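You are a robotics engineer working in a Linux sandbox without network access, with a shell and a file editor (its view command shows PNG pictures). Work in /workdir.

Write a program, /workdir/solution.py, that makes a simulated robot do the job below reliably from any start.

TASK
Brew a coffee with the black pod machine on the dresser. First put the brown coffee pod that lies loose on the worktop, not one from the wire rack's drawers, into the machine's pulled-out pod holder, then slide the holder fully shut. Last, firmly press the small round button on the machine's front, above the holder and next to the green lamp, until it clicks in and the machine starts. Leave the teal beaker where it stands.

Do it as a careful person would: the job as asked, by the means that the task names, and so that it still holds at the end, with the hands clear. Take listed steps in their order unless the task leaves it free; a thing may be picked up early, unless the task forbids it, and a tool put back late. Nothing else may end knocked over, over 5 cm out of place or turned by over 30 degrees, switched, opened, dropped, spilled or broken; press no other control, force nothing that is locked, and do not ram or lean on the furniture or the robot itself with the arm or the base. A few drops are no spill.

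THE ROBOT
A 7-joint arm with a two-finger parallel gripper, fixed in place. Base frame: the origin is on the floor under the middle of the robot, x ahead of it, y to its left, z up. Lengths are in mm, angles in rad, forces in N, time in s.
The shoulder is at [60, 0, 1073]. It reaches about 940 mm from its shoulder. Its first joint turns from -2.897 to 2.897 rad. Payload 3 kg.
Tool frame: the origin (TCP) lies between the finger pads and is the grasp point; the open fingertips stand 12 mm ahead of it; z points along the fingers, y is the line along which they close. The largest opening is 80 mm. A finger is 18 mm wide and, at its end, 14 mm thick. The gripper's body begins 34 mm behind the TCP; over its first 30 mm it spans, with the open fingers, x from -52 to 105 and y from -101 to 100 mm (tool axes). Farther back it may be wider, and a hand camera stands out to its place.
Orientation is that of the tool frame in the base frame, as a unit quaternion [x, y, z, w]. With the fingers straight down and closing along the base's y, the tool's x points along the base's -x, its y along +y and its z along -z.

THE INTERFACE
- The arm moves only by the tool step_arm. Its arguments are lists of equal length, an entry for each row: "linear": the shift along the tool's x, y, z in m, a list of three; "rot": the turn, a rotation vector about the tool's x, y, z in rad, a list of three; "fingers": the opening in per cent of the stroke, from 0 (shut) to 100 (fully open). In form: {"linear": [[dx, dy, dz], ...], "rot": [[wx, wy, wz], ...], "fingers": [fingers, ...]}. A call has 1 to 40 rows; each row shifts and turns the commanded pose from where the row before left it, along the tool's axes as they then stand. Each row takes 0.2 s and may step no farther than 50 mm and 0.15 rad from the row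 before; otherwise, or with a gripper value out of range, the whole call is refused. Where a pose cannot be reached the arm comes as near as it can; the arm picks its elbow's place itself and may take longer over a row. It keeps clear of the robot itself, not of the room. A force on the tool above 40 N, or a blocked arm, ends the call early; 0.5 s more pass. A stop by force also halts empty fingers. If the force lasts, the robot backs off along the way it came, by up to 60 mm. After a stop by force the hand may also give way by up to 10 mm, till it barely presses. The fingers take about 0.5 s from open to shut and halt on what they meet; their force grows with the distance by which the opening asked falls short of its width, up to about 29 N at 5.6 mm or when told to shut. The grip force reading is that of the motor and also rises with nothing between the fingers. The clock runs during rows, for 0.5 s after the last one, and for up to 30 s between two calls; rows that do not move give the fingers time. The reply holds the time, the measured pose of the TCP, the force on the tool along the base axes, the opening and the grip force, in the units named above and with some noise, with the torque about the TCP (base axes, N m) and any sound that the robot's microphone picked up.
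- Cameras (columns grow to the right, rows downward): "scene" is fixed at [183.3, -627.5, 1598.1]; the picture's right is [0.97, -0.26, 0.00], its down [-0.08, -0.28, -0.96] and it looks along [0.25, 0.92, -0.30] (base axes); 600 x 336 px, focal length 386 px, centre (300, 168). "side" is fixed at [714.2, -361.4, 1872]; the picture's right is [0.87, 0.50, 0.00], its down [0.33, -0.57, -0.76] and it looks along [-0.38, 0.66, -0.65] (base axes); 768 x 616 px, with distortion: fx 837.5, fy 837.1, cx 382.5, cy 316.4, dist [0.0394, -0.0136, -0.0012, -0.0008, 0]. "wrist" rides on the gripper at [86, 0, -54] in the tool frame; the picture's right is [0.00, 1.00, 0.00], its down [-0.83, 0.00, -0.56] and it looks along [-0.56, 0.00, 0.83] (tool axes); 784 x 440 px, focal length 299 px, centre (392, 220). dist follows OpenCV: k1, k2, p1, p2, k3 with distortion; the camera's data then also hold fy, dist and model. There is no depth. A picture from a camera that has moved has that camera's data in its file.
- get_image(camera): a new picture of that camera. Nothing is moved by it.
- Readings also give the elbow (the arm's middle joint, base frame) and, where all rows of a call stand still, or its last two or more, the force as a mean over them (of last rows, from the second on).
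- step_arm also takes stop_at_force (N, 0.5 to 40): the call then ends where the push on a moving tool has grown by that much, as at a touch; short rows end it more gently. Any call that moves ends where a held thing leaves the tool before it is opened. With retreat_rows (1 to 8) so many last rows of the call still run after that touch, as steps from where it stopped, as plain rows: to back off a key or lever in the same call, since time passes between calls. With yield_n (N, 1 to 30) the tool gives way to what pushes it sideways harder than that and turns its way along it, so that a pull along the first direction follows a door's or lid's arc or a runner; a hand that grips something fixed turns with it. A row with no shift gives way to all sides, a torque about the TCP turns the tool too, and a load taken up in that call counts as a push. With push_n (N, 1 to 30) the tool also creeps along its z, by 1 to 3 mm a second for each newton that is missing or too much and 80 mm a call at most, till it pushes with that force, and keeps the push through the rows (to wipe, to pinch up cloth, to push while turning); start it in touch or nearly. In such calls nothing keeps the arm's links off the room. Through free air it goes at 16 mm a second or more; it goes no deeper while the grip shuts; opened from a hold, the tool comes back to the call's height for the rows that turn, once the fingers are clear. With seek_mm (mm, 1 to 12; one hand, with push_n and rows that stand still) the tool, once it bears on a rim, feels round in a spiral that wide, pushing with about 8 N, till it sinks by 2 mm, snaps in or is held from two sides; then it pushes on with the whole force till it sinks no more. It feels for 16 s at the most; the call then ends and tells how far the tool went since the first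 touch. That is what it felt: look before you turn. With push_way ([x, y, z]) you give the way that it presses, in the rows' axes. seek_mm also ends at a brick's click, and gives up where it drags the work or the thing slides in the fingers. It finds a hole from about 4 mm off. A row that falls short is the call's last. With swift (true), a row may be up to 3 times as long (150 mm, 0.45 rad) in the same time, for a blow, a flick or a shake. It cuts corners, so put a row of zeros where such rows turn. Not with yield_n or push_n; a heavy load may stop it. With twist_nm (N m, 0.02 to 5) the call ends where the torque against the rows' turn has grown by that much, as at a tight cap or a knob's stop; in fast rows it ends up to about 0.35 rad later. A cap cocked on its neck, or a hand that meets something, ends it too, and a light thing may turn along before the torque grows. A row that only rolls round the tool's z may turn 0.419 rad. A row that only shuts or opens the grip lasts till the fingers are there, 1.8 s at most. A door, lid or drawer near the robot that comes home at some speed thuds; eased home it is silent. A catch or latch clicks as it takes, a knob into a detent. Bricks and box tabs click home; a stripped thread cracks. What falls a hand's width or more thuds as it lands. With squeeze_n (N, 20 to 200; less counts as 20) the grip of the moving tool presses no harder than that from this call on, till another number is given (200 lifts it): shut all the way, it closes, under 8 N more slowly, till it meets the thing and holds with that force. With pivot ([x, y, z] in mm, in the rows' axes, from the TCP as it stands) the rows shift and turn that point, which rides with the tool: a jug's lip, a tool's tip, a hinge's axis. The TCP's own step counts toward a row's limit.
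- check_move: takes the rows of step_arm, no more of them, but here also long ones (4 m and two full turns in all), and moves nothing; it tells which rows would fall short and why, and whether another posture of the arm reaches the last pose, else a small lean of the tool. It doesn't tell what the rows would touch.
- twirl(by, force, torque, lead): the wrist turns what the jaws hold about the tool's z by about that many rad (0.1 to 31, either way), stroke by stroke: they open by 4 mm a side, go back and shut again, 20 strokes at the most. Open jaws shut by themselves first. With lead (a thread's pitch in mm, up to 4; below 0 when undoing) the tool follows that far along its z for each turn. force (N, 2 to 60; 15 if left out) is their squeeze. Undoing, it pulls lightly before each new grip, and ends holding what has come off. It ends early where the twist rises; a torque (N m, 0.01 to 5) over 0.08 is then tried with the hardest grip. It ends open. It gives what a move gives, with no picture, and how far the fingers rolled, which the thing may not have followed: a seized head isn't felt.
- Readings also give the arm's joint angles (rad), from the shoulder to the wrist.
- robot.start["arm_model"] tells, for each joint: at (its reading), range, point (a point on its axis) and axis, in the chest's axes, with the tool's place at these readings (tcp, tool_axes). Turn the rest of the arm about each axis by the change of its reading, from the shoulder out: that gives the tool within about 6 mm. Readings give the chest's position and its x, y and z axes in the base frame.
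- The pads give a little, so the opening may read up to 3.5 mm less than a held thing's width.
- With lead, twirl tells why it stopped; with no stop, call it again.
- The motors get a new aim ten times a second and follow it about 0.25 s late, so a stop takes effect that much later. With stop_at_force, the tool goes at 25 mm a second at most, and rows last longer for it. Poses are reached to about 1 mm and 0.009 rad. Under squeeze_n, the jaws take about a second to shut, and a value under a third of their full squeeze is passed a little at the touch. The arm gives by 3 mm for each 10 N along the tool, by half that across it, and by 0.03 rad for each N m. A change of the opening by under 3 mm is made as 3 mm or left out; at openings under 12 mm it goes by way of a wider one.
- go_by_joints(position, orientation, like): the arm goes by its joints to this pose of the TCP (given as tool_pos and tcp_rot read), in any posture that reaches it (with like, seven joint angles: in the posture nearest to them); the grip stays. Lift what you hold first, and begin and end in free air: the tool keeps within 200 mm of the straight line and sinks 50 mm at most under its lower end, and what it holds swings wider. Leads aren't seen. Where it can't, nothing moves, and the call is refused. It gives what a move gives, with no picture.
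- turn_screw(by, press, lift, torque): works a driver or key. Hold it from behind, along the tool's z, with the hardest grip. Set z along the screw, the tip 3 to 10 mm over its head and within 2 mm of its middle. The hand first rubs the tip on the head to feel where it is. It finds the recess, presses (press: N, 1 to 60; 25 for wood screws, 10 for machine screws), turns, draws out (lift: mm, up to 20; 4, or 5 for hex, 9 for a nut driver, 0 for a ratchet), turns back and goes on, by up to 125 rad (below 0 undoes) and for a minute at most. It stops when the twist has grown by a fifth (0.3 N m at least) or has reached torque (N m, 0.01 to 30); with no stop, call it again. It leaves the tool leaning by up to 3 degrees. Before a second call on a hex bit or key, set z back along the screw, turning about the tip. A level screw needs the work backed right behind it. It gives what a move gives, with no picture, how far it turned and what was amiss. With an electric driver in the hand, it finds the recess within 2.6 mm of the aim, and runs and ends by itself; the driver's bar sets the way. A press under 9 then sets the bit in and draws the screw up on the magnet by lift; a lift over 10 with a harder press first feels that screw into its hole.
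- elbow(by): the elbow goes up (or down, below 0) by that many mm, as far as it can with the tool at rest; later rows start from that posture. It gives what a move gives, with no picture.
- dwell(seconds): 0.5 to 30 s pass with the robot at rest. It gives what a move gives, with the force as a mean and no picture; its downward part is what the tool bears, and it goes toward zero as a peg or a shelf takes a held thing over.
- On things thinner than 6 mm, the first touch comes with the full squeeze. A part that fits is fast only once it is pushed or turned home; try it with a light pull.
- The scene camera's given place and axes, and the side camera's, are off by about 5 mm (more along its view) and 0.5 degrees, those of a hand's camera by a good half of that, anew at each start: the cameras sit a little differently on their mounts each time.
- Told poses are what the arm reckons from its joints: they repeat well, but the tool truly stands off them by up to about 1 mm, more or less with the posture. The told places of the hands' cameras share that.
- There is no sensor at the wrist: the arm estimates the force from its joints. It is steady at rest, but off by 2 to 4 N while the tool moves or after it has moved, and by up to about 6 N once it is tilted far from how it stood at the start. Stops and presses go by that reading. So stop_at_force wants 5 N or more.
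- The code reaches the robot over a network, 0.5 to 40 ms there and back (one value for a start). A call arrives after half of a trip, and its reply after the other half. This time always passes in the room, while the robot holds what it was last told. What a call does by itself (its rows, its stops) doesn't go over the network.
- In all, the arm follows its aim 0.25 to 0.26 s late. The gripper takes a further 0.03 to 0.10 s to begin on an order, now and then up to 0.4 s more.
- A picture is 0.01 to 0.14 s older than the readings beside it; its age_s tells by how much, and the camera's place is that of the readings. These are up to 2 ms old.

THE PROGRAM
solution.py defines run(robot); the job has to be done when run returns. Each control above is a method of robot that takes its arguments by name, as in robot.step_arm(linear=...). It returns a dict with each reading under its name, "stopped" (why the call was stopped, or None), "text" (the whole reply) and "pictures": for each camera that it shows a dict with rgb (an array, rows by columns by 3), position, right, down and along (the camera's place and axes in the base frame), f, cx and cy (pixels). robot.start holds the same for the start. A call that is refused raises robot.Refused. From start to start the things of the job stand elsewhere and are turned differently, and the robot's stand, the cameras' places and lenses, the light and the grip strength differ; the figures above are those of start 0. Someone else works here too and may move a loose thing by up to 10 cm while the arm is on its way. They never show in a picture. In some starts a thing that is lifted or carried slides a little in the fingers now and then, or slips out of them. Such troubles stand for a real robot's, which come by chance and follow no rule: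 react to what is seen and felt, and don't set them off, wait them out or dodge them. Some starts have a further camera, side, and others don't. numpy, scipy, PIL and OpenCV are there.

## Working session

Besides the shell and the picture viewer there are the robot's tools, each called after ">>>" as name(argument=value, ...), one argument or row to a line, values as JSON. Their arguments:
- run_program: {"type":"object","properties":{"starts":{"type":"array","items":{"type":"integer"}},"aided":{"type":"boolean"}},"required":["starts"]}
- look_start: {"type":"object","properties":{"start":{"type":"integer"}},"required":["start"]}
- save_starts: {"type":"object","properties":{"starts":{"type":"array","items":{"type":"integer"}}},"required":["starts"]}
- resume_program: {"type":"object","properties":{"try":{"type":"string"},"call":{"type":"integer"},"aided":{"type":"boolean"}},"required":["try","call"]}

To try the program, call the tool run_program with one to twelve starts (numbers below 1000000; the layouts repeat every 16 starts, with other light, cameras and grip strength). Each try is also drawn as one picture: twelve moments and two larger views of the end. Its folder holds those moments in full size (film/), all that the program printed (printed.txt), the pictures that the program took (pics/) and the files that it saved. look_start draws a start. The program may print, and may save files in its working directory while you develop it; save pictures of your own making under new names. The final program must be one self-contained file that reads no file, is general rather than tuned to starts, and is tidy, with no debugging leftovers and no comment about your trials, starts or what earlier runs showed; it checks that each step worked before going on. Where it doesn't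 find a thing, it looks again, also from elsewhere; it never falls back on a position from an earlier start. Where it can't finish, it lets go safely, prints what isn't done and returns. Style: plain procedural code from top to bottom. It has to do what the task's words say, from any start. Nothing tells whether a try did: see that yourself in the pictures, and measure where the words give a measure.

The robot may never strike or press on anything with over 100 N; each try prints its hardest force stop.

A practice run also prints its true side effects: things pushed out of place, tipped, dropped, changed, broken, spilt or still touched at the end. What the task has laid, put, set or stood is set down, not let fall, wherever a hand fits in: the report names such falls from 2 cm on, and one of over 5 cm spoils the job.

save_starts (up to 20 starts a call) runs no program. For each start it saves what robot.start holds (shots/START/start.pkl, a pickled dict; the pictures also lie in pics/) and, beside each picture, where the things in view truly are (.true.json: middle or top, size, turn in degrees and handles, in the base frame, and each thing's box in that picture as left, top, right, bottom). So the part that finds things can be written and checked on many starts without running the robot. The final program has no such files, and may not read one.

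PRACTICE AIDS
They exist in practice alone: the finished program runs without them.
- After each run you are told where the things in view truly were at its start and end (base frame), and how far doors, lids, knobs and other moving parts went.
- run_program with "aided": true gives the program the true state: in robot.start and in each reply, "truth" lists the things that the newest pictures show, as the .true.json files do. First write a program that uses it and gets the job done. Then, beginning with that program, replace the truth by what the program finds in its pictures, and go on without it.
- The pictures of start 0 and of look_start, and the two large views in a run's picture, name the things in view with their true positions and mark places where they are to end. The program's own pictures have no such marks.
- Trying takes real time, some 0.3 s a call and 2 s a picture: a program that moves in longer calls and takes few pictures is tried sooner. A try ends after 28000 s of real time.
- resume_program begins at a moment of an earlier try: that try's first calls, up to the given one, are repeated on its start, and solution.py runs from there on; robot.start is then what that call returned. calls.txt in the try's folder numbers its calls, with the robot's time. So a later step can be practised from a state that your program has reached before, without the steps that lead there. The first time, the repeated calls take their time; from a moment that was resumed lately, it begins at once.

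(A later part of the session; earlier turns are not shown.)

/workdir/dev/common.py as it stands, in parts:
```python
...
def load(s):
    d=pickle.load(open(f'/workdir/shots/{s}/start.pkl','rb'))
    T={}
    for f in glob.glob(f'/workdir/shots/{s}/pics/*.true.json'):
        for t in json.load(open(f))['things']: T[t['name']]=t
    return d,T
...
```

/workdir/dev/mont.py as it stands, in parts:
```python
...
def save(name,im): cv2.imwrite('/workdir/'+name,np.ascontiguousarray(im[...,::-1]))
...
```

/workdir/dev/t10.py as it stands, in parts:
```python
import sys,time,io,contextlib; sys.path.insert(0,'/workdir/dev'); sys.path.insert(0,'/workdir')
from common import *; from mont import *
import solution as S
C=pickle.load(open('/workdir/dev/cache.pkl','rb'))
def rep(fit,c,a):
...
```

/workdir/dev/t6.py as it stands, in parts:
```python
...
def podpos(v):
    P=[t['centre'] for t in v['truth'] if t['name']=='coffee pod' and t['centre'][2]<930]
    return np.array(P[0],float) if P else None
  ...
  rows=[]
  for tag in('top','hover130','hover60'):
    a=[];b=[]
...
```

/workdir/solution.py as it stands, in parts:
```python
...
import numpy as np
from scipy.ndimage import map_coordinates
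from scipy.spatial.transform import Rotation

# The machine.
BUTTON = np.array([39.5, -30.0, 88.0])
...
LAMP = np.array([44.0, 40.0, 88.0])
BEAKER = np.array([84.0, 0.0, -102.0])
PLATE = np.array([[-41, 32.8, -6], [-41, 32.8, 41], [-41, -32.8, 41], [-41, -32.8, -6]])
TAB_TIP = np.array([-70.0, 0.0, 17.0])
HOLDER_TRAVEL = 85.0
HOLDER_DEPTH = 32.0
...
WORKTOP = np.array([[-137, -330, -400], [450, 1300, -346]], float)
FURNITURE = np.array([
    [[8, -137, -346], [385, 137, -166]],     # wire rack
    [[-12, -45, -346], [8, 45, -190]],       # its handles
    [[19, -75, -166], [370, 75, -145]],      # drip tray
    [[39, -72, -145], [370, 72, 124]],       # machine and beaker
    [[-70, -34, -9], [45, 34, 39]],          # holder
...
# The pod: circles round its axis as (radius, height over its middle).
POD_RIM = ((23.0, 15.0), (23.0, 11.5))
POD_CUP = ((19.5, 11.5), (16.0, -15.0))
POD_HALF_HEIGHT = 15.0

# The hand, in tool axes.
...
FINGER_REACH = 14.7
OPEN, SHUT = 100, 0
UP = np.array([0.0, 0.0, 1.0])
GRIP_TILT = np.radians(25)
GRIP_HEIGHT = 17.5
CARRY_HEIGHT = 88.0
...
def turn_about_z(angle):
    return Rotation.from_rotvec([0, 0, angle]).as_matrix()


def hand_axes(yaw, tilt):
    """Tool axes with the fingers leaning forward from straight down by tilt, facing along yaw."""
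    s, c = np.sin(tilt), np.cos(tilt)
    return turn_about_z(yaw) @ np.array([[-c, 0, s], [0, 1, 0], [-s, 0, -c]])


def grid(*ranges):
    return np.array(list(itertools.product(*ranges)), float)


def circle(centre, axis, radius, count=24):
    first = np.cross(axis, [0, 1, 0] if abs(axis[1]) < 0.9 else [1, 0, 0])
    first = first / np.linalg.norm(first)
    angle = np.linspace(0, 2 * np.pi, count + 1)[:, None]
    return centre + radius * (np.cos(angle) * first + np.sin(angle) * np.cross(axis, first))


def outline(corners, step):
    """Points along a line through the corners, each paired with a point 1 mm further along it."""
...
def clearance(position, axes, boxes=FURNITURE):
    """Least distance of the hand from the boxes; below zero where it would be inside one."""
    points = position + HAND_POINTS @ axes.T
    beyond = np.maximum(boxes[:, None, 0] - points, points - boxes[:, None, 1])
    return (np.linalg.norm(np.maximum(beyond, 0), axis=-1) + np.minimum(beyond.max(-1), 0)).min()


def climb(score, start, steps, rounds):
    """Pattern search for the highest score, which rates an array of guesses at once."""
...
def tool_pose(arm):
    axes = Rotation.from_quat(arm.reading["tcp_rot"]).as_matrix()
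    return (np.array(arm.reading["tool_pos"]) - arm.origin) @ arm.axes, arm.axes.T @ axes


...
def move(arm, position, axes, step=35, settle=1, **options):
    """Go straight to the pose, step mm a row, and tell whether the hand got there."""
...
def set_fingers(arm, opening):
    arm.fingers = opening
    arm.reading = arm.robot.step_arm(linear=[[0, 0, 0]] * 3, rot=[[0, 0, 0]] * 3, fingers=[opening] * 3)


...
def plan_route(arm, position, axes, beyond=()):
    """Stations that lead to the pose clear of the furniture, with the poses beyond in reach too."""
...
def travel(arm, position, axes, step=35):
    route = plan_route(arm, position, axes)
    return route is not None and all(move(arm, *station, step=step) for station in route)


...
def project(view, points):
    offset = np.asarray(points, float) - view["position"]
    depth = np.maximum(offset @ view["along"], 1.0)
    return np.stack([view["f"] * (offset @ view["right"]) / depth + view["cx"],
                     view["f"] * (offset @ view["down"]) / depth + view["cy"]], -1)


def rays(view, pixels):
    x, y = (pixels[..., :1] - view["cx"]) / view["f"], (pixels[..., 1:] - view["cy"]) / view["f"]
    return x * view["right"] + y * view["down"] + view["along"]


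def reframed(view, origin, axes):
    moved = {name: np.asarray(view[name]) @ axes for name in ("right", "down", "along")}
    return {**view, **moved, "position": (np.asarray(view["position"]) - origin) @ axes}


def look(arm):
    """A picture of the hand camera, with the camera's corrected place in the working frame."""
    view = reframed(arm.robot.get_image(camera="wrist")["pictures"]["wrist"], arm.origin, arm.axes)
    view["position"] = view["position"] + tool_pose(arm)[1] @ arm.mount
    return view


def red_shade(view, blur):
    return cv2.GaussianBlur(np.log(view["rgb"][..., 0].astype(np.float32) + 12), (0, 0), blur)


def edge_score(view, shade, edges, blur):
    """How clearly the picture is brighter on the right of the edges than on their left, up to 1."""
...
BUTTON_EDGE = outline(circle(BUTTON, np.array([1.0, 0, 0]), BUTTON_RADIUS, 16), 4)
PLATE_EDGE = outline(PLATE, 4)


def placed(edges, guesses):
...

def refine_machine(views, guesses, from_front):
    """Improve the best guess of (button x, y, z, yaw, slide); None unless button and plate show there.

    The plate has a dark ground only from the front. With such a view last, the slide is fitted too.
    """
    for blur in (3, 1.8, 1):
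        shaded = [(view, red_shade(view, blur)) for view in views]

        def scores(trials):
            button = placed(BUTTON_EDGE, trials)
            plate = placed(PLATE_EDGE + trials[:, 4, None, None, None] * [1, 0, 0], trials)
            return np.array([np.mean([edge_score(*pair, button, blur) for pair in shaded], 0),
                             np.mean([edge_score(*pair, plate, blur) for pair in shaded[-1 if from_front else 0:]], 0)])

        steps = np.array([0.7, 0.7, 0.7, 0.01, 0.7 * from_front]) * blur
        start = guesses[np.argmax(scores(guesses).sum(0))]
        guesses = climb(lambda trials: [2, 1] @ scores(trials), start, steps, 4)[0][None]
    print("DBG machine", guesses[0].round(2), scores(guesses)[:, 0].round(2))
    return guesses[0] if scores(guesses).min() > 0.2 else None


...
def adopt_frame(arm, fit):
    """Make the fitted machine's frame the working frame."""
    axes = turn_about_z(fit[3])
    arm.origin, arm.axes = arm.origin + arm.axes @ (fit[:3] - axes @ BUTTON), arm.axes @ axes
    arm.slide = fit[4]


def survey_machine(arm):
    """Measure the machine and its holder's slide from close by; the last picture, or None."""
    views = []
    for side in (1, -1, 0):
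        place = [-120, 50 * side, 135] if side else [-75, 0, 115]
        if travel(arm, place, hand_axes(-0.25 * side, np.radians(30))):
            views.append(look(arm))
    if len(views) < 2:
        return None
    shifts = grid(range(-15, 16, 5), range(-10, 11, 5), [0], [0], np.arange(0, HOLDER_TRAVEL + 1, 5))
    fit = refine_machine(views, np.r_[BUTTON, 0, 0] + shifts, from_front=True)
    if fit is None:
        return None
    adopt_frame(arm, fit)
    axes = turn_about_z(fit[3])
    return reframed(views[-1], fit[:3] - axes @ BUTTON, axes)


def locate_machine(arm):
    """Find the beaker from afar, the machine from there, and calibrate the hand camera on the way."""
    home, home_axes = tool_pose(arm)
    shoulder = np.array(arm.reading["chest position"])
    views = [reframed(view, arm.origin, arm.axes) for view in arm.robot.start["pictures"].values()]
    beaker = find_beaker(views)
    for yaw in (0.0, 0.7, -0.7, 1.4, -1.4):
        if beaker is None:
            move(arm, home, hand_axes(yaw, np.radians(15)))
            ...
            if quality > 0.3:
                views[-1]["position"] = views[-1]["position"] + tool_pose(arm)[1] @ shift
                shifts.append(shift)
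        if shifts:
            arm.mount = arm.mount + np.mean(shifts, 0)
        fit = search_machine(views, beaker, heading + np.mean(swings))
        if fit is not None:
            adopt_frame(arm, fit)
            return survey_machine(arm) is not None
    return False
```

```bash
cd /workdir && python - <<'E'
s=open('solution.py').read()
s=s.replace("from scipy.ndimage import map_coordinates\n","from scipy.ndimage import map_coordinates\nfrom scipy.optimize import least_squares\n")
s=s.replace("PLATE = np.array([[-41, 32.8, -6], [-41, 32.8, 41], [-41, -32.8, 41], [-41, -32.8, -6]])","PLATE = np.array([[-42, 32.8, -6], [-42, 32.8, 41], [-42, -32.8, 41], [-42, -32.8, -6]])")
s=s.replace('''POD_RIM = ((23.0, 15.0), (23.0, 11.5))
POD_CUP = ((19.5, 11.5), (16.0, -15.0))
POD_HALF_HEIGHT = 15.0
''','''POD_CIRCLES = ((23.0, 15.0), (23.0, 11.5), (16.0, -15.0))
POD_RADIUS = 23.0
POD_HEIGHT = 30.0
POD_LYING_TILT = np.radians(75)
''')
s=s.replace('''def refine_machine(views, guesses, from_front):
    """Improve the best guess of (button x, y, z, yaw, slide); None unless button and plate show there.

    The plate has a dark ground only from the front. With such a view last, the slide is fitted too.
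    """''','''def refine_machine(views, guesses, from_front, turning=True):
    """Improve the best guess of (button x, y, z, yaw, slide); None unless button and plate show there.

    The plate has a dark ground only from the front. With such a view last, the slide is fitted too.
    """''')
s=s.replace("[0.7, 0.7, 0.7, 0.01, 0.7 * from_front]","[0.7, 0.7, 0.7, 0.01 * turning, 0.7 * from_front]")
s=s.replace('''    view["position"] = view["position"] + tool_pose(arm)[1] @ arm.mount
    return view''','''    position, axes = tool_pose(arm)
    view["position"] = view["position"] + axes @ arm.mount
    view["finger_row"] = int(project(view, position + axes @ [14, 0, 14])[1])
    return view''')
a=s.index('def survey_machine'); b=s.index('def locate_machine')
s=s[:a]+'''def survey_machine(arm, turning):
    """Measure the machine's place and its holder's slide from both sides and from the front."""
    views = []
    for side in (1, -1):
        if travel(arm, [-130, 60 * side, 140], hand_axes(-0.25 * side, np.radians(30))):
            views.append(look(arm))
    if not views or not travel(arm, *FRONT_VIEW):
        return False
    views.append(look(arm))
    yaws = np.radians(np.arange(-10, 11, 2)) if turning else [0]
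    shifts = grid(range(-12, 25, 4), range(-8, 9, 4), [0], yaws, np.arange(0, HOLDER_TRAVEL + 1, 5))
    fit = refine_machine(views, np.r_[BUTTON, 0, 0] + shifts, from_front=True, turning=turning)
    if fit is not None:
        adopt_frame(arm, fit)
    return fit is not None


'''+s[b:]
s=s.replace("return survey_machine(arm) is not None","if survey_machine(arm, turning=True):\n                return True\n            arm.origin, arm.axes = np.zeros(3), np.eye(3)")
s=s.replace('''PLATE_EDGE = outline(PLATE, 4)
''','''PLATE_EDGE = outline(PLATE, 4)
FRONT_VIEW = (np.array([-75.0, 0, 115]), hand_axes(0, np.radians(30)))
''')
s+='''

# ---------------------------------------------------------------- seeing the pod

DIRECTIONS = np.array([[np.cos(a), np.sin(a)] for a in np.linspace(0, 2 * np.pi, 32, endpoint=False)])


def pod_points(centre, axis):
    return np.concatenate([circle(centre + height * axis, axis, radius, 32) for radius, height in POD_CIRCLES])


def resting_pod(x, y, level, tilt, heading):
    """Middle and axis of a pod that rests at this level, its lid tilted toward the heading."""
    axis = turn_about_z(heading) @ [np.sin(tilt), 0, np.cos(tilt)]
    lowest = min(height * np.cos(tilt) - radius * abs(np.sin(tilt)) for radius, height in POD_CIRCLES)
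    return np.array([x, y, level - lowest]), axis


def brownness(view):
    red, _, blue = cv2.GaussianBlur(view["rgb"].astype(np.float32), (0, 0), 0.9).transpose(2, 0, 1)
    return (red - blue) / (red + blue + 20)


def open_surface(view, surface):
    """The pixels that show the top of this box with no furniture in the way."""
    height, width = view["rgb"].shape[:2]
    eye, lines = view["position"], rays(view, np.dstack(np.meshgrid(np.arange(width), np.arange(height)))) + 1e-9
    depth = (surface[1, 2] - eye[2]) / lines[..., 2]
    hits = eye[:2] + depth[..., None] * lines[..., :2]
    free = (depth > 0) & (hits > surface[0, :2]).all(-1) & (hits < surface[1, :2]).all(-1)
    free[view["finger_row"]:] = False
    lines, depth, unhidden = lines[free], depth[free], True
    for low, high in FURNITURE[FURNITURE[:, 1, 2] > surface[1, 2]]:
        a, b = (low - 5 - eye) / lines, (high + 5 - eye) / lines
        enter, leave = np.minimum(a, b).max(-1), np.maximum(a, b).min(-1)
        unhidden &= (enter > leave) | (enter > depth) | (leave < 0)
    free[free] = unhidden
    return free


def blob_extent(blob, free):
    """How far the blob reaches in each direction, and whether it ends there in plain view."""
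    pixels = np.argwhere(blob)[:, ::-1]
    spans = pixels @ DIRECTIONS.T
    inner = cv2.erode(free.astype(np.uint8), np.ones((5, 5)), borderValue=0)
    ends = pixels[spans.argmax(0)]
    return spans.max(0) + 0.3, inner[ends[:, 1], ends[:, 0]] > 0


def fit_pod(view, extent, pose_for, start):
    """Fit the pod's outline to a blob's extent; its middle, its axis and the misfit in mm."""
    reach, plain = extent
    scale = (pose_for(start)[0] - view["position"]) @ view["along"] / view["f"]

    def gaps(values):
        gap = (project(view, pod_points(*pose_for(values))) @ DIRECTIONS.T).max(0) - reach
        return scale * np.where(plain, gap, np.minimum(gap, 0))

    result = least_squares(gaps, start, loss="soft_l1", max_nfev=30)
    centre, axis = pose_for(result.x)
    return SimpleNamespace(centre=centre, axis=axis, misfit=np.sqrt((result.fun ** 2).sum() / max(plain.sum(), 1)))


def see_pod(view):
    """The pod that lies loose in this picture, upright, upside down or on its side; or None."""
    level = WORKTOP[1, 2]
    free = open_surface(view, WORKTOP)
    if free.sum() < 500:
        return None
    brown = brownness(view)
    brown = (brown > np.median(brown[free]) + 0.17) & free
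    brown = cv2.morphologyEx(brown.astype(np.uint8), cv2.MORPH_CLOSE, np.ones((5, 5)))
    count, labels, stats, middles = cv2.connectedComponentsWithStats(brown)
    pods = []
    for label in range(1, count):
        line = rays(view, middles[label])
        depth = (level + POD_HEIGHT / 2 - view["position"][2]) / line[2]
        if not 350 < stats[label, cv2.CC_STAT_AREA] * (depth / view["f"]) ** 2 < 4000:
            continue
        extent = blob_extent(labels == label, free)
        if extent[1].mean() < 0.3:
            continue
        x, y, _ = view["position"] + depth * line
        fits = [fit_pod(view, extent, lambda v, tilt=tilt: resting_pod(*v, level, tilt, 0), [x, y]) for tilt in (0, np.pi)]
        fits += [fit_pod(view, extent, lambda v: resting_pod(v[0], v[1], level, POD_LYING_TILT, v[2]), [x, y, heading])
                 for heading in np.radians(np.arange(0, 360, 60))]
        print("DBG fits", np.round([fit.misfit for fit in fits], 2), extent[1].mean().round(2))
        pods.append(min(fits, key=lambda fit: fit.misfit))
    pods = [pod for pod in pods if pod.misfit < 3]
    return min(pods, key=lambda pod: pod.misfit, default=None)


def see_held_pod(arm):
    """Where the pod sits between the fingers, seen against the dark machine; or None."""
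    view, (position, axes) = look(arm), tool_pose(arm)

    def pose_for(values):
        axis = np.array([np.sin(values[2]), 0, np.cos(values[2])])
        return position + [values[0], 0, values[1]] - GRIP_HEIGHT * axis, axis

    _, labels = cv2.connectedComponents((brownness(view) > 0.22).astype(np.uint8))
    column, row = project(view, pose_for([0, 0, 0])[0]).astype(int)
    if labels[row, column] == 0:
        return None
    extent = blob_extent(labels == labels[row, column], np.ones_like(labels))
    pod = min((fit_pod(view, extent, pose_for, [0.0, 0.0, tilt]) for tilt in (-0.4, 0.0, 0.4)), key=lambda fit: fit.misfit)
    print("DBG held", (pod.centre - position).round(1), np.degrees(np.arcsin(pod.axis[0])).round(1), pod.misfit.round(2))
    return pod if pod.misfit < 2 else None


def pod_is_seated(arm):
    """Whether the pod's lid is seen lying level in the holder, at the height of a pod on its floor."""
    view = look(arm)
    lid = outline(circle(POD_HEIGHT * UP, -UP, POD_RADIUS - 1, 32), 5)
    places = grid(np.arange(-14, 15) + arm.slide, range(-8, 9), [0])
    scores = edge_score(view, red_shade(view, 1.5), lid + places[:, None, None], 1.5)
    print("DBG seated", places[scores.argmax()], scores.max().round(2))
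    return scores.max() > 0.5


# ---------------------------------------------------------------- handling the pod

def holding(arm):
    return arm.fingers == SHUT and arm.reading["width"] > 20


def search_pod(arm):
    """Look over the worktop, from one place after another, until the pod shows."""
    for x, y, yaw in ((-170, 170, 0.35), (-190, -120, -0.3), (-170, 420, 0.5), (-170, 300, -0.3), (-170, 600, 0.8)):
        if travel(arm, [x, y, 70], hand_axes(yaw, np.radians(5))):
            pod = see_pod(look(arm))
            if pod is not None:
                return pod
    return None


def choose_grip(arm, pod):
    """A pose that takes the upright pod by its rim, clear of the furniture and within reach."""
    spot = pod.centre + GRIP_HEIGHT * UP
    shoulder = (np.array(arm.reading["chest position"]) - arm.origin) @ arm.axes
    outward = np.arctan2(*(spot - shoulder)[1::-1])

    def cost(yaw):
        room = min(clearance(spot + height * UP, hand_axes(yaw, GRIP_TILT)) for height in (0, 45, 90))
        return abs(yaw - outward / 2) + max(0, 20 - room) / 5 if room > 2 else np.inf

    for price, yaw in sorted((cost(yaw), yaw) for yaw in np.radians(np.arange(-120, 121, 10))):
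        axes = hand_axes(yaw, GRIP_TILT)
        if price < np.inf and plan_route(arm, spot + 90 * UP, axes, beyond=[(spot, axes)]):
            return spot, axes
    return None


def pick_up(arm, pod):
    """Close in on the pod, looking at each stage, and take it once it lies where it was last seen."""
    for _ in range(5):
        grip = choose_grip(arm, pod)
        if grip is None:
            return False
        spot, axes = grip
        for height, tolerance in ((90, 15), (42, 4)):
            if not travel(arm, spot + height * UP, axes):
                return False
            seen = see_pod(look(arm))
            if seen is None:
                return False
            print("DBG pod", height, seen.centre.round(1), seen.axis.round(2), seen.misfit.round(2))
            settled = np.linalg.norm(seen.centre - pod.centre) < tolerance
            pod, spot = seen, seen.centre + GRIP_HEIGHT * UP
            if not settled:
                break
        if settled:
            break
    else:
        return False
    if pod.axis[2] < 0.9:
        return False
    move(arm, spot + 32 * UP, axes)
    if move(arm, spot, axes, step=5, stop_at_force=9):
        set_fingers(arm, SHUT)
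        print("DBG width", arm.reading["width"])
        if abs(arm.reading["width"] - 2 * POD_RADIUS + 1.5) > 2.5:
            set_fingers(arm, OPEN)
    move(arm, spot + 40 * UP, axes, step=10)
    return holding(arm)


def carry_to_holder(arm):
    """Bring the pod over the holder, keeping it above the worktop and away from its edge."""
    side = 1 if tool_pose(arm)[0][1] > -100 else -1
    axes = hand_axes(0, GRIP_TILT)
    for place in ([50, 265 * side, WORKTOP[1, 2] + 75], [50, 265 * side, CARRY_HEIGHT],
                  [-4, 190 * side, CARRY_HEIGHT], [-4, 0, CARRY_HEIGHT]):
        if not (travel(arm, place, axes, step=20) and holding(arm)):
            print("DBG carry ended", tool_pose(arm)[0].round(), arm.reading["width"], arm.reading["stopped"])
            return False
    return True


def set_in_holder(arm):
    """Lower the pod until the fingers rest on the holder's walls, and let go."""
    position, axes = tool_pose(arm)
    pod = see_held_pod(arm)
    x = arm.slide - 4 - (0 if pod is None else np.clip(pod.centre[0] - position[0], -8, 8))
    on_walls = HOLDER_DEPTH + FINGER_REACH
    move(arm, [x, 0, on_walls + 25], axes, step=10)
    for goal, step in ((on_walls + 8, 4), (on_walls - 3, 1), (on_walls - 3, 1)):
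        if holding(arm) and tool_pose(arm)[0][2] > on_walls + 3.5:
            move(arm, [x, 0, goal], axes, step=step, stop_at_force=5)
    print("DBG lowered", tool_pose(arm)[0].round(1), arm.reading["width"])
    if holding(arm) and tool_pose(arm)[0][2] < on_walls + 5:
        set_fingers(arm, 70)
    move(arm, [x, 0, CARRY_HEIGHT], axes, step=10)


def load_pod(arm):
    for _ in range(8):
        set_fingers(arm, OPEN)
        pod = search_pod(arm)
        if pod is None:
            return False
        print("DBG found", pod.centre.round(1), pod.axis.round(2), pod.misfit.round(2))
        if pick_up(arm, pod) and carry_to_holder(arm):
            set_in_holder(arm)
            if pod_is_seated(arm):
                return True
    return False


# ---------------------------------------------------------------- holder and button

def shut_holder(arm):
    """Push the holder's tab with the shut fingertips until the catch takes and the holder is seen home."""
    axes = hand_axes(0, np.radians(45))
    touching = TAB_TIP - [13.5, 0, -2]
    for extra in (1.5, 4, 7):
        set_fingers(arm, SHUT)
        ready = touching + [arm.slide - 18, 0, 0]
        if not (move(arm, [-105, 0, CARRY_HEIGHT], axes) and move(arm, [-105, 0, ready[2]], axes) and move(arm, ready, axes, step=10)):
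            return False
        if move(arm, touching + [max(arm.slide, HOLDER_TRAVEL - 16), 0, 0], axes, step=5, stop_at_force=15):
            move(arm, touching + [HOLDER_TRAVEL + extra, 0, 0], axes, step=1.5, settle=3, stop_at_force=20)
        print("DBG pushed", tool_pose(arm)[0].round(1), arm.heard, arm.reading["stopped"], np.round(np.array(arm.reading["contact_force"]) @ arm.axes, 1))
        move(arm, [-105, 0, ready[2] + 10], axes, step=20)
        move(arm, [-105, 0, CARRY_HEIGHT], axes)
        set_fingers(arm, OPEN)
        if survey_machine(arm, turning=False) and arm.slide > HOLDER_TRAVEL - 4.5:
            return True
    return False


def lamp_is_lit(arm):
    view = look(arm)
    column, row = project(view, LAMP).astype(int)
    patch = cv2.GaussianBlur(view["rgb"][row - 12:row + 13, column - 12:column + 13, 1], (0, 0), 1)
    print("DBG lamp", patch.max(), np.median(patch))
    return patch.max() > max(140, 2 * np.median(patch))


def start_machine(arm):
    """Press the button home in one stroke. Each press switches the machine, so the lamp has the last word."""
    axes = hand_axes(0, np.radians(55))
    touching = BUTTON - [15, 0, 0]
    depth = 6
    for _ in range(5):
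        set_fingers(arm, SHUT)
        if not (move(arm, touching - [30, 0, 0], axes) and move(arm, touching - [6, 0, 0], axes, step=8)):
            return False
        move(arm, touching + [depth, 0, 0], axes, step=2, settle=2, stop_at_force=25)
        clicked = "click" in arm.heard
        print("DBG pressed", tool_pose(arm)[0].round(1), arm.heard, arm.reading["stopped"], np.round(np.array(arm.reading["contact_force"]) @ arm.axes, 1))
        move(arm, touching - [30, 0, 0], axes, step=10)
        move(arm, *FRONT_VIEW)
        if lamp_is_lit(arm) and clicked:
            return True
        if not clicked:
            depth += 2
            set_fingers(arm, OPEN)
            survey_machine(arm, turning=False)
    return False


def run(robot):
    arm = SimpleNamespace(robot=robot, reading=robot.start, heard="", fingers=OPEN,
                          origin=np.zeros(3), axes=np.eye(3), mount=np.zeros(3), slide=0.0)
    steps = [(locate_machine, "find the machine"), (load_pod, "put the pod into the holder"),
             (shut_holder, "shut the holder"), (start_machine, "start the machine")]
    while steps and steps[0][0](arm):
        steps.pop(0)
    if len(steps) < 4:
        travel(arm, [-160, 0, 150], hand_axes(0, np.radians(20)))
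    print("Not done: " + ", ".join(name for _, name in steps) if steps else "The coffee is brewing.")
'''
open('solution.py','w').write(s)
E
cat > dev/t12.py <<'E'
import sys,time,io,contextlib; sys.path.insert(0,'/workdir/dev'); sys.path.insert(0,'/workdir')
from common import *; from mont import *; from t6 import podpos
import solution as S
C=pickle.load(open('/workdir/dev/cache.pkl','rb'))
for s,c in C.items():
    if 'l' not in c['views']: continue
    o=c['o']+[0,0,1256]
    for tag in('top','hover130','hover60'):
        v=S.reframed(c['views'][tag],o,c['M']); v['finger_row']=290; P=podpos(v)
        buf=io.StringIO(); t=time.time()
        with contextlib.redirect_stdout(buf): pod=S.see_pod(v)
        print(s,tag,None if pod is None or P is None else (pod.centre-(P-o)@c['M']).round(1),buf.getvalue().replace('DBG fits','').replace('\n',' '),round(time.time()-t,1))
E
python dev/t12.py
```

```text
0 top [3.3 2.4 0. ]  [1.45 1.69 1.99 3.14 1.74 2.01 1.84 2.09] 1.0  0.3
0 hover130 [2.3 1.5 0. ]  [0.86 2.29 1.95 2.09 1.04 1.08 1.08 1.94] 1.0  0.3
0 hover60 [1.  1.4 0. ]  [0.61 3.02 3.23 3.29 1.9  1.89 1.89 3.28] 1.0  0.3
1 top [ 1.6 -1.8  0. ]  [1.55 2.22 2.2  1.92 1.79 1.79 1.65 1.68] 1.0  0.3
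1 hover130 [1.8 0.1 0. ]  [0.81 2.24 1.9  1.87 1.05 1.05 1.04 1.04] 1.0  0.3
1 hover60 [ 0.7 -0.5  0. ]  [0.87 2.91 3.45 3.44 3.47 2.1  2.12 2.12] 1.0  0.3
2 top [2.2 4.4 0. ]  [1.06 1.24 2.89 2.48 3.15 1.87 2.21 1.99] 1.0  0.3
2 hover130 [1.4 1.4 0. ]  [0.93 2.24 1.88 1.96 2.17 1.09 1.1  1.1 ] 1.0  0.2
2 hover60 [1.6 0.5 0. ]  [0.7  2.87 3.23 3.12 3.28 1.81 1.85 1.86] 1.0  0.2
3 top [ 1.2 -2.1  0. ]  [0.88 1.1  2.5  2.56 2.05 1.88 1.98 3.09] 1.0  0.3
3 hover130 [ 1.1 -0.1  0. ]  [1.01 2.34 1.97 2.01 1.15 1.15 1.17 1.2 ] 1.0  0.3
3 hover60 [ 0.3 -0.   0. ]  [0.59 3.07 3.32 3.37 2.01 2.02 2.02 2.02] 1.0  0.3
5 top [ 0.  -1.3  0. ]  [1.31 1.92 2.16 2.22 1.61 1.58 1.55 1.55] 1.0  0.3
5 hover130 [ 1.  -0.2  0. ]  [0.85 2.25 1.91 2.03 1.96 1.09 1.09 1.09] 1.0  0.2
5 hover60 [ 0.6 -0.6  0. ]  [0.78 2.93 3.41 3.31 3.4  1.96 1.96 1.95] 1.0  0.3
6 top [ 1.7 -3.2  0. ]  [1.14 1.49 2.25 2.58 1.94 1.86 1.8  3.19] 1.0  0.3
6 hover130 [ 2.1 -0.7  0. ]  [0.94 2.22 1.93 2.01 1.94 1.13 1.13 1.13] 1.0  [41.01 41.   36.87 35.95 36.15 37.95 38.02 36.87] 0.31  0.4
6 hover60 [ 1.1 -1.   0. ]  [0.89 2.91 3.4  3.35 3.43 2.04 1.99 2.01] 1.0  0.3
7 top [2.4 3.1 4.3]  [2.05 2.45 2.1  2.08 2.   2.02 1.99 1.99] 1.0  0.3
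7 hover130 [0.9 0.1 0. ]  [1.11 2.28 2.01 1.85 1.43 1.43 1.35 2.  ] 1.0  0.3
7 hover60 [ 1.7 -1.4  0. ]  [1.05 4.2  2.69 2.69 2.45 2.45 1.85 1.85] 0.84  0.3
8 top [ 1.1 -1.   0. ]  [1.38 2.03 2.01 2.08 1.56 1.56 1.57 1.57] 1.0  0.3
8 hover130 [ 0.8 -0.8  0. ]  [0.92 2.26 1.95 1.98 1.08 1.08 1.09 1.09] 1.0  0.3
8 hover60 [ 0.2 -1.1  0. ]  [0.83 2.95 3.47 3.41 2.09 2.09 2.1  2.1 ] 1.0  0.3
9 top [-1.9 -1.   0. ]  [1.62 1.75 2.22 2.25 1.94 2.31 1.95 2.21] 1.0  0.3
9 hover130 [1.1 0.  0. ]  [1.19 2.3  2.   1.93 1.45 1.42 1.38 1.38] 1.0  0.3
9 hover60 [ 0.5 -0.6  0. ]  [0.81 2.88 3.24 3.23 1.88 1.87 1.88 1.87] 1.0  0.3
10 top [-0.9 -1.1  0. ]  [1.62 1.94 1.8  2.44 1.89 2.21 1.86 3.37] 1.0  0.3
10 hover130 [ 1.  -0.6  0. ]  [0.85 2.27 1.88 1.92 0.99 0.99 1.   1.  ] 1.0  0.3
10 hover60 None  [5.87 6.84 3.99 4.   4.14 4.1  4.14 4.27] 0.78  0.3
11 top [-2.7 -3.5  0. ]  [1.62 1.81 2.65 2.23 3.78 2.18 2.6  2.05] 1.0  0.2
11 hover130 [-0.7 -0.6  0. ]  [1.2  2.05 1.99 1.99 1.39 1.39 1.38 1.38] 1.0  0.2
11 hover60 [-1.9 -0.9  0. ]  [1.14 2.75 3.5  3.57 3.51 2.22 2.22 2.21] 1.0  0.2
12 top [ 0.6 -4.1  0. ]  [1.63 2.03 2.33 2.23 3.69 2.04 2.39 2.04] 1.0  0.3
12 hover130 [ 0.5 -0.2  0. ]  [1.24 2.29 2.09 2.06 2.1  1.41 1.37 1.37] 1.0  0.3
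12 hover60 [-0.9 -0.7  0. ]  [1.05 2.81 3.56 3.54 3.53 2.23 2.21 2.2 ] 1.0  0.2
13 top [-2.9 -0.9  0. ]  [1.33 1.62 2.4  2.48 2.05 1.96 2.23 2.11] 1.0  0.3
13 hover130 [-0.1  0.8  0. ]  [1.12 2.3  1.98 2.05 1.98 1.32 1.34 1.34] 1.0  0.2
13 hover60 [-0.8  1.3  0. ]  [0.93 3.6  2.98 3.07 1.79 2.69 2.98 2.98] 1.0  0.2
14 top [-2.4 -3.3  0. ]  [1.55 2.   1.75 2.35 1.75 2.43 1.71 1.71] 1.0  0.3
14 hover130 [ 0.1 -0.1  0. ]  [1.06 2.13 2.02 1.88 1.88 1.38 1.31 1.31] 1.0  0.3
14 hover60 [ -1.3 -18.1   4.3]  [2.89 3.57 3.06 3.27 3.27 2.86 2.81 3.31] 1.0  0.3
15 top [ 4.9 -2.1  0. ]  [1.64 1.82 2.14 2.32 2.03 2.2  2.07 2.14] 1.0  0.3
15 hover130 [ 2.5 -1.8  0. ]  [1.14 2.19 1.95 1.95 1.38 1.38 1.36 1.36] 1.0  0.3
15 hover60 [ 0.8 -1.9  0. ]  [0.72 2.98 3.45 3.35 2.1  2.1  2.12 3.43] 1.0  0.3
```

```bash
cd /workdir && cat > dev/t13.py <<'E'
import sys,time,io,contextlib; sys.path.insert(0,'/workdir/dev'); sys.path.insert(0,'/workdir')
from common import *; from mont import *; from t6 import podpos
import solution as S
C=pickle.load(open('/workdir/dev/cache.pkl','rb'))
ims=[]
for s,tag in((10,'hover60'),(14,'hover60'),(9,'hover130'),(9,'top')):
    c=C[s];o=c['o']+[0,0,1256]
    v=S.reframed(c['views'][tag],o,c['M']); v['finger_row']=290; P=(podpos(v)-o)@c['M']; print(P)
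    free=S.open_surface(v,S.WORKTOP); b=S.brownness(v); b-=np.median(b[free])
    u=S.project(v,P); z=(P-v['position'])@v['along']; k=380/(110*299/z)
    A=np.array([[-k,0,190+k*u[0]],[0,-k,190+k*u[1]]])
    W=lambda x:cv2.warpAffine(x,A,(380,380),flags=cv2.INTER_NEAREST)
    im=W(v['rgb']); m=np.dstack([np.clip(b*500,0,255)]*3).astype(np.uint8); m[b>0.17,2]=0; m[~free,1]//=3; m=W(m)
    for q in S.project(v,S.pod_points(P,S.UP))@A[:,:2].T+A[:,2]:
        for x in(im,m): cv2.circle(x,tuple(np.round(q).astype(int)),1,(0,255,255),-1)
    ims.append(np.vstack([im,m]))
save('c1.png',np.hstack(ims))
E
python dev/t13.py
```

```text
[  66.  284. -331.]
[  30.  356. -331.]
[  -4.95  364.16 -331.  ]
[  -4.95  364.16 -331.  ]
```

View /workdir/c1.png

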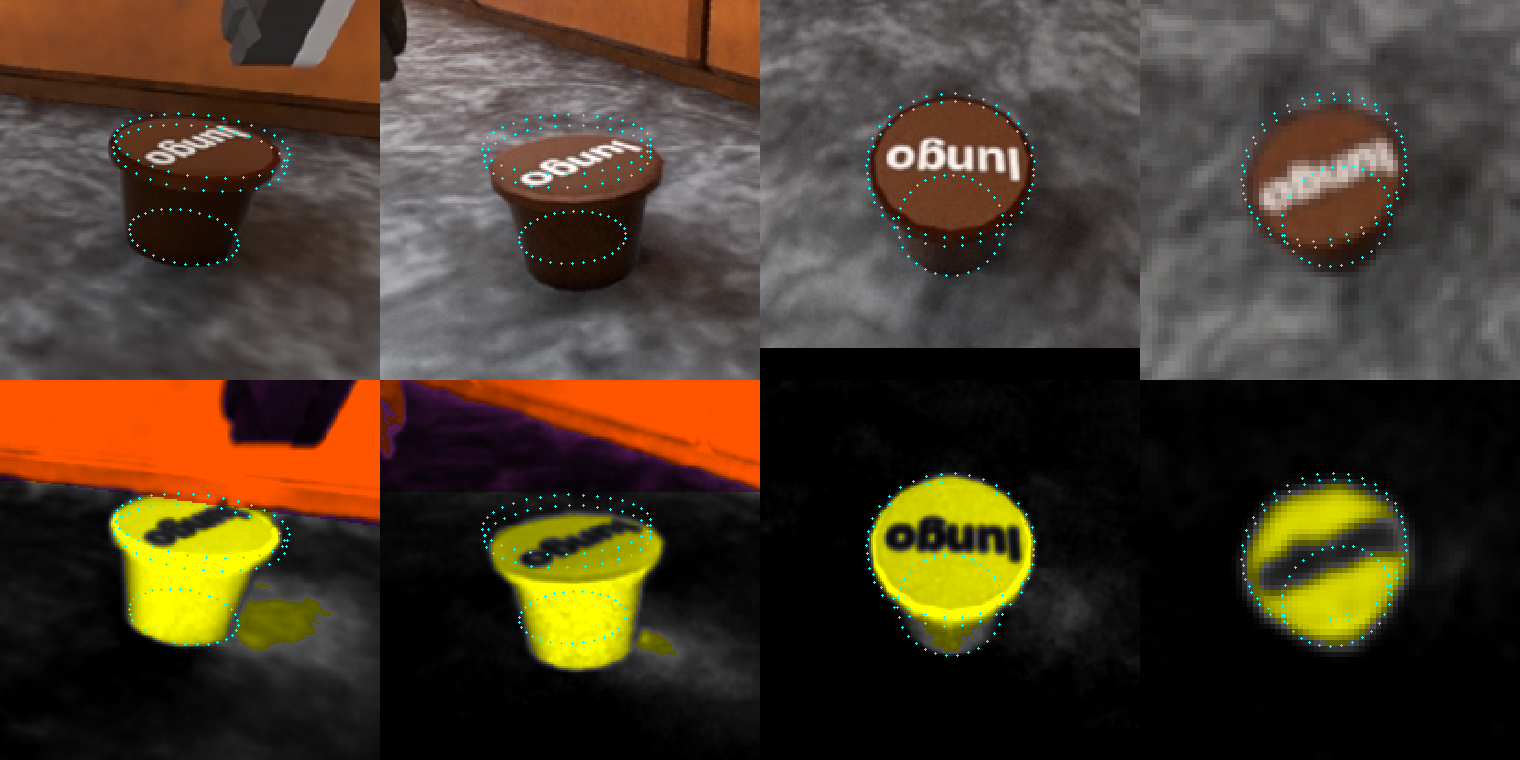

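```bash
cd /workdir && python - <<'E'
s=open('solution.py').read()
s=s.replace("from scipy.optimize import least_squares\n","")
s=s.replace('''POD_CIRCLES = ((23.0, 15.0), (23.0, 11.5), (16.0, -15.0))
POD_RADIUS = 23.0
''','''POD_CIRCLES = np.array([[22.5, 15], [22.5, 12], [19.5, 12], [15.5, -15]])
POD_RADIUS = 22.5
''')
a=s.index('DIRECTIONS = '); b=s.index('def resting_pod')
s=s[:a]+s[b:]
a=s.index('def blob_extent'); b=s.index('def pod_is_seated')
s=s[:a]+'''POD_POINTS = np.array([circle(height * UP, UP, radius) for radius, height in POD_CIRCLES])


def pod_patch(view, brown, centre):
    """The picture round this place at 0.6 mm a pixel, as evidence for the pod's body and for its lid."""
    size = 200
    zoom = (centre - view["position"]) @ view["along"] / view["f"] / 0.6
    corner = size / 2 - zoom * project(view, centre)
    brown = cv2.warpAffine(brown, np.c_[zoom * np.eye(2), corner], (size, size), borderValue=np.nan)
    known, brown = ~np.isnan(brown), np.nan_to_num(brown)
    filled = cv2.morphologyEx(brown, cv2.MORPH_CLOSE, cv2.getStructuringElement(cv2.MORPH_ELLIPSE, (23, 23)))
    body = np.clip((filled - 0.16) / 0.12, -1, 1)
    lettering = (body > 0.3) & (brown < 0.6 * filled)
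    return {**view, "f": view["f"] * zoom, "cx": view["cx"] * zoom + corner[0], "cy": view["cy"] * zoom + corner[1],
            "body": body * known, "lid": (2.0 * lettering - 0.2) * known}


def pod_match(patch, centre, axis):
    """How well a pod in this pose covers what is brown, and its lid what is lettered; about 1 at best."""
    turn = Rotation.align_vectors([axis], [UP])[0].as_matrix()
    pixels = np.round(16 * project(patch, centre + POD_POINTS @ turn.T)).clip(-1e5, 1e5).astype(np.int32)
    body, lid = np.zeros((2,) + patch["body"].shape, np.uint8)
    for mask, part in ((body, pixels[:2]), (body, pixels[2:]), (lid, pixels[:1])):
        cv2.fillConvexPoly(mask, cv2.convexHull(part.reshape(-1, 2)), 1, shift=4)
    lid_shows = (patch["position"] - centre) @ axis > POD_HEIGHT / 2
    return (patch["body"][body > 0].sum() + lid_shows * patch["lid"][lid > 0].sum()) / 5000


def fit_pod(patch, pose_for, guesses, steps):
    def score(trials):
        return np.array([pod_match(patch, *pose_for(*trial)) for trial in trials])

    values, match = climb(score, guesses[np.argmax(score(guesses))], steps, 4)
    centre, axis = pose_for(*values)
    return SimpleNamespace(centre=centre, axis=axis, match=match)


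def see_pod(view):
    """The pod that lies loose in this picture, upright, upside down or on its side; or None."""
    level = WORKTOP[1, 2]
    free = open_surface(view, WORKTOP)
    if free.sum() < 500:
        return None
    brown = brownness(view)
    brown = np.where(free, brown - np.median(brown[free]), np.nan).astype(np.float32)
    blobs = cv2.morphologyEx((brown > 0.22).astype(np.uint8), cv2.MORPH_CLOSE, np.ones((7, 7)))
    _, _, stats, middles = cv2.connectedComponentsWithStats(blobs)
    pods = []
    for area, middle in zip(stats[1:, cv2.CC_STAT_AREA], middles[1:]):
        line = rays(view, middle)
        depth = (level + POD_HEIGHT / 2 - view["position"][2]) / line[2]
        if not 300 < area * (depth / view["f"]) ** 2 < 4000:
            continue
        x, y, _ = centre = view["position"] + depth * line
        patch = pod_patch(view, brown, centre)
        for tilt in (0, np.pi):
            pods.append(fit_pod(patch, lambda a, b: resting_pod(a, b, level, tilt, 0), [[x, y]], [4, 4]))
        for first in range(0, 360, 120):
            guesses = grid([x - 4, x + 4], [y - 4, y + 4], np.radians(np.arange(first, first + 120, 30)))
            pods.append(fit_pod(patch, lambda a, b, c: resting_pod(a, b, level, POD_LYING_TILT, c), guesses, [3, 3, 0.2]))
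        print("DBG fits", np.round([pod.match for pod in pods[-5:]], 2))
    return max((pod for pod in pods if pod.match > 0.3), key=lambda pod: pod.match, default=None)


def see_held_pod(arm):
    """Where the pod sits between the fingers, seen against the dark machine; or None."""
    view, position = look(arm), tool_pose(arm)[0]

    def pose_for(ahead, up, lean):
        axis = np.array([np.sin(lean), 0, np.cos(lean)])
        return position + [ahead, 0, up] - GRIP_HEIGHT * axis, axis

    patch = pod_patch(view, brownness(view) - 0.05, pose_for(0, 0, 0)[0])
    pod = fit_pod(patch, pose_for, grid([0], [0, -5], np.radians(np.arange(-60, 61, 15))), [2, 2, 0.1])
    print("DBG held", (pod.centre - position).round(1), np.degrees(np.arcsin(pod.axis[0])).round(1), pod.match.round(2))
    return pod if pod.match > 0.5 else None


'''+s[b:]
s=s.replace("seen.misfit","seen.match").replace("pod.misfit","pod.match").replace("POD_RADIUS + 1.5) > 2.5","POD_RADIUS + 0.5) > 2.5")
s=s.replace("((90, 15), (42, 4))","((100, 15), (55, 4))").replace("spot + 90 * UP","spot + 100 * UP").replace("(0, 45, 90)","(0, 50, 100)")
open('solution.py','w').write(s)
E
python dev/t12.py 2>&1 | grep -v Warn
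```

```text
0 top [2.8 2.5 0. ]  [0.06 0.07 0.08 0.08 0.08]  [1.   0.77 0.96 0.96 0.96]  0.6
0 hover130 [1.6 1.6 0. ]  [1.09 0.78 0.83 1.01 1.  ]  0.4
0 hover60 [0.7 1.5 0. ]  [0.95 0.67 0.65 0.75 0.75]  0.4
1 top [ 1.1 -2.5  0. ]  [0.95 0.76 0.77 0.92 0.94]  0.3
1 hover130 [ 1.7 -0.   0. ]  [1.08 0.77 0.82 1.02 1.  ]  0.3
1 hover60 [ 0.5 -0.9  0. ]  [0.9  0.66 0.67 0.75 0.76]  0.3
2 top [2.2 4.4 0. ]  [1.1  0.87 0.75 1.   1.  ]  [0.2  0.25 0.27 0.21 0.27]  0.5
2 hover130 [0.8 0.7 0. ]  [1.1  0.77 0.81 1.06 1.06]  0.3
2 hover60 [1.4 0.3 0. ]  [0.94 0.66 0.68 0.79 0.79]  0.3
3 top [ 1.  -2.1  0. ]  [1.11 0.88 1.03 1.03 0.92]  0.3
3 hover130 [ 0.1 -0.5  0. ]  [1.06 0.77 0.82 1.02 0.96]  0.4
3 hover60 [-0.2 -0.8  0. ]  [0.93 0.7  0.72 0.78 0.78]  0.3
5 top [-0.1 -1.7  0. ]  [1.09 0.84 0.83 1.05 0.97]  [0.   0.01 0.01 0.   0.01]  0.5
5 hover130 [ 1.  -0.4  0. ]  [1.04 0.79 0.82 1.   0.95]  [0.05 0.02 0.03 0.05 0.03]  0.5
5 hover60 [ 0.8 -0.9  0. ]  [0.91 0.68 0.69 0.78 0.78]  0.3
6 top [ 1.3 -3.2  0. ]  [1.07 0.85 1.02 1.02 1.02]  [0.04 0.04 0.05 0.08 0.05]  0.6
6 hover130 [ 1.6 -1.   0. ]  [1.07 0.77 0.81 1.05 1.05]  [0.06 0.02 0.04 0.06 0.04]  0.6
6 hover60 [ 1.4 -1.3  0. ]  [0.91 0.67 0.69 0.78 0.8 ]  0.3
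7 top [ 5.5 -2.6  3.9]  [0.9  0.69 0.71 0.91 0.84]  0.3
7 hover130 [ 0.4 -0.2  0. ]  [1.12 0.79 0.83 1.09 1.09]  0.4
7 hover60 [ 1.2 -1.6  0. ]  [1.15 0.87 0.96 1.06 1.14]  0.4
8 top [ 0.7 -1.6  0. ]  [1.09 0.82 0.82 1.03 1.03]  0.3
8 hover130 [ 0.5 -1.2  0. ]  [1.04 0.75 0.8  0.95 0.94]  [0.04 0.02 0.03 0.05 0.03]  0.6
8 hover60 [-0.1 -1.7  0. ]  [0.89 0.65 0.67 0.7  0.71]  0.4
9 top [-2.3 -1.   0. ]  [0.97 0.74 0.72 0.94 0.94]  [0.03 0.03 0.04 0.05 0.04]  0.6
9 hover130 [ 0.7 -0.4  0. ]  [1.09 0.78 0.82 1.03 1.03]  0.4
9 hover60 [ 0.4 -1.   0. ]  [0.92 0.67 0.7  0.75 0.77]  0.4
10 top [4.5 2.9 3.9]  [0.95 0.75 0.69 0.96 0.96]  [0.03 0.04 0.05 0.07 0.05]  0.6
10 hover130 [ 0.7 -0.9  0. ]  [1.06 0.76 0.81 1.02 1.02]  0.4
10 hover60 [-1.4  0.6  0. ]  [0.92 0.76 0.85 0.83 0.83]  0.3
11 top [-2.3 -3.2  0. ]  [1.19 0.91 0.85 1.12 1.12]  [0.06 0.06 0.1  0.1  0.07]  0.6
11 hover130 [-1.4 -0.9  0. ]  [1.04 0.76 0.8  0.97 0.99]  0.3
11 hover60 [-2.  -0.8  0. ]  [0.88 0.64 0.64 0.7  0.73]  0.3
12 top [ 0.4 -4.4  0. ]  [1.1  0.85 0.79 1.06 1.06]  [0.03 0.04 0.05 0.07 0.05]  0.6
12 hover130 [-0.1 -1.1  0. ]  [1.06 0.75 0.8  1.   0.95]  0.3
12 hover60 [-1.  -0.8  0. ]  [0.89 0.64 0.64 0.71 0.71]  0.3
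13 top [-3.1 -1.   0. ]  [1.17 0.9  0.81 1.02 1.07]  [0.02 0.02 0.04 0.04 0.04]  0.6
13 hover130 [-0.1  0.4  0. ]  [1.04 0.79 0.82 0.96 1.01]  0.3
13 hover60 [-0.5  0.7  0. ]  [1.04 0.76 0.79 0.99 0.95]  0.3
14 top [-2.8 -3.5  0. ]  [0.92 0.74 0.73 0.89 0.88]  [0.05 0.06 0.1  0.1  0.07]  [0.03 0.03 0.04 0.04 0.04]  0.9
14 hover130 [ 0.1 -0.3  0. ]  [1.05 0.79 0.81 0.95 1.03]  [0.21 0.11 0.26 0.2  0.18]  0.8
14 hover60 [ -5.1 -13.2   0. ]  [0.11 0.08 0.18 0.13 0.13]  [0.79 0.62 0.61 0.57 0.62]  0.7
15 top [ 4.5 -2.3  0. ]  [0.93 0.72 0.83 0.92 0.92]  0.4
15 hover130 [ 1.6 -2.1  0. ]  [1.12 0.79 0.83 1.05 1.05]  0.4
15 hover60 [ 0.6 -2.7  0. ]  [0.97 0.73 0.74 0.85 0.85]  0.4
```

```bash
cd /workdir && python - <<'E'
s=open('solution.py').read()
s=s.replace("((100, 15), (55, 4))","((100, 15), (42, 5))")
s=s.replace("key=lambda pod: pod.match, default=None)","key=lambda pod: pod.match + 0.04 * pod.axis[2], default=None)")
open('solution.py','w').write(s)
E
python -c "import solution"
```

```text
(no output)
```

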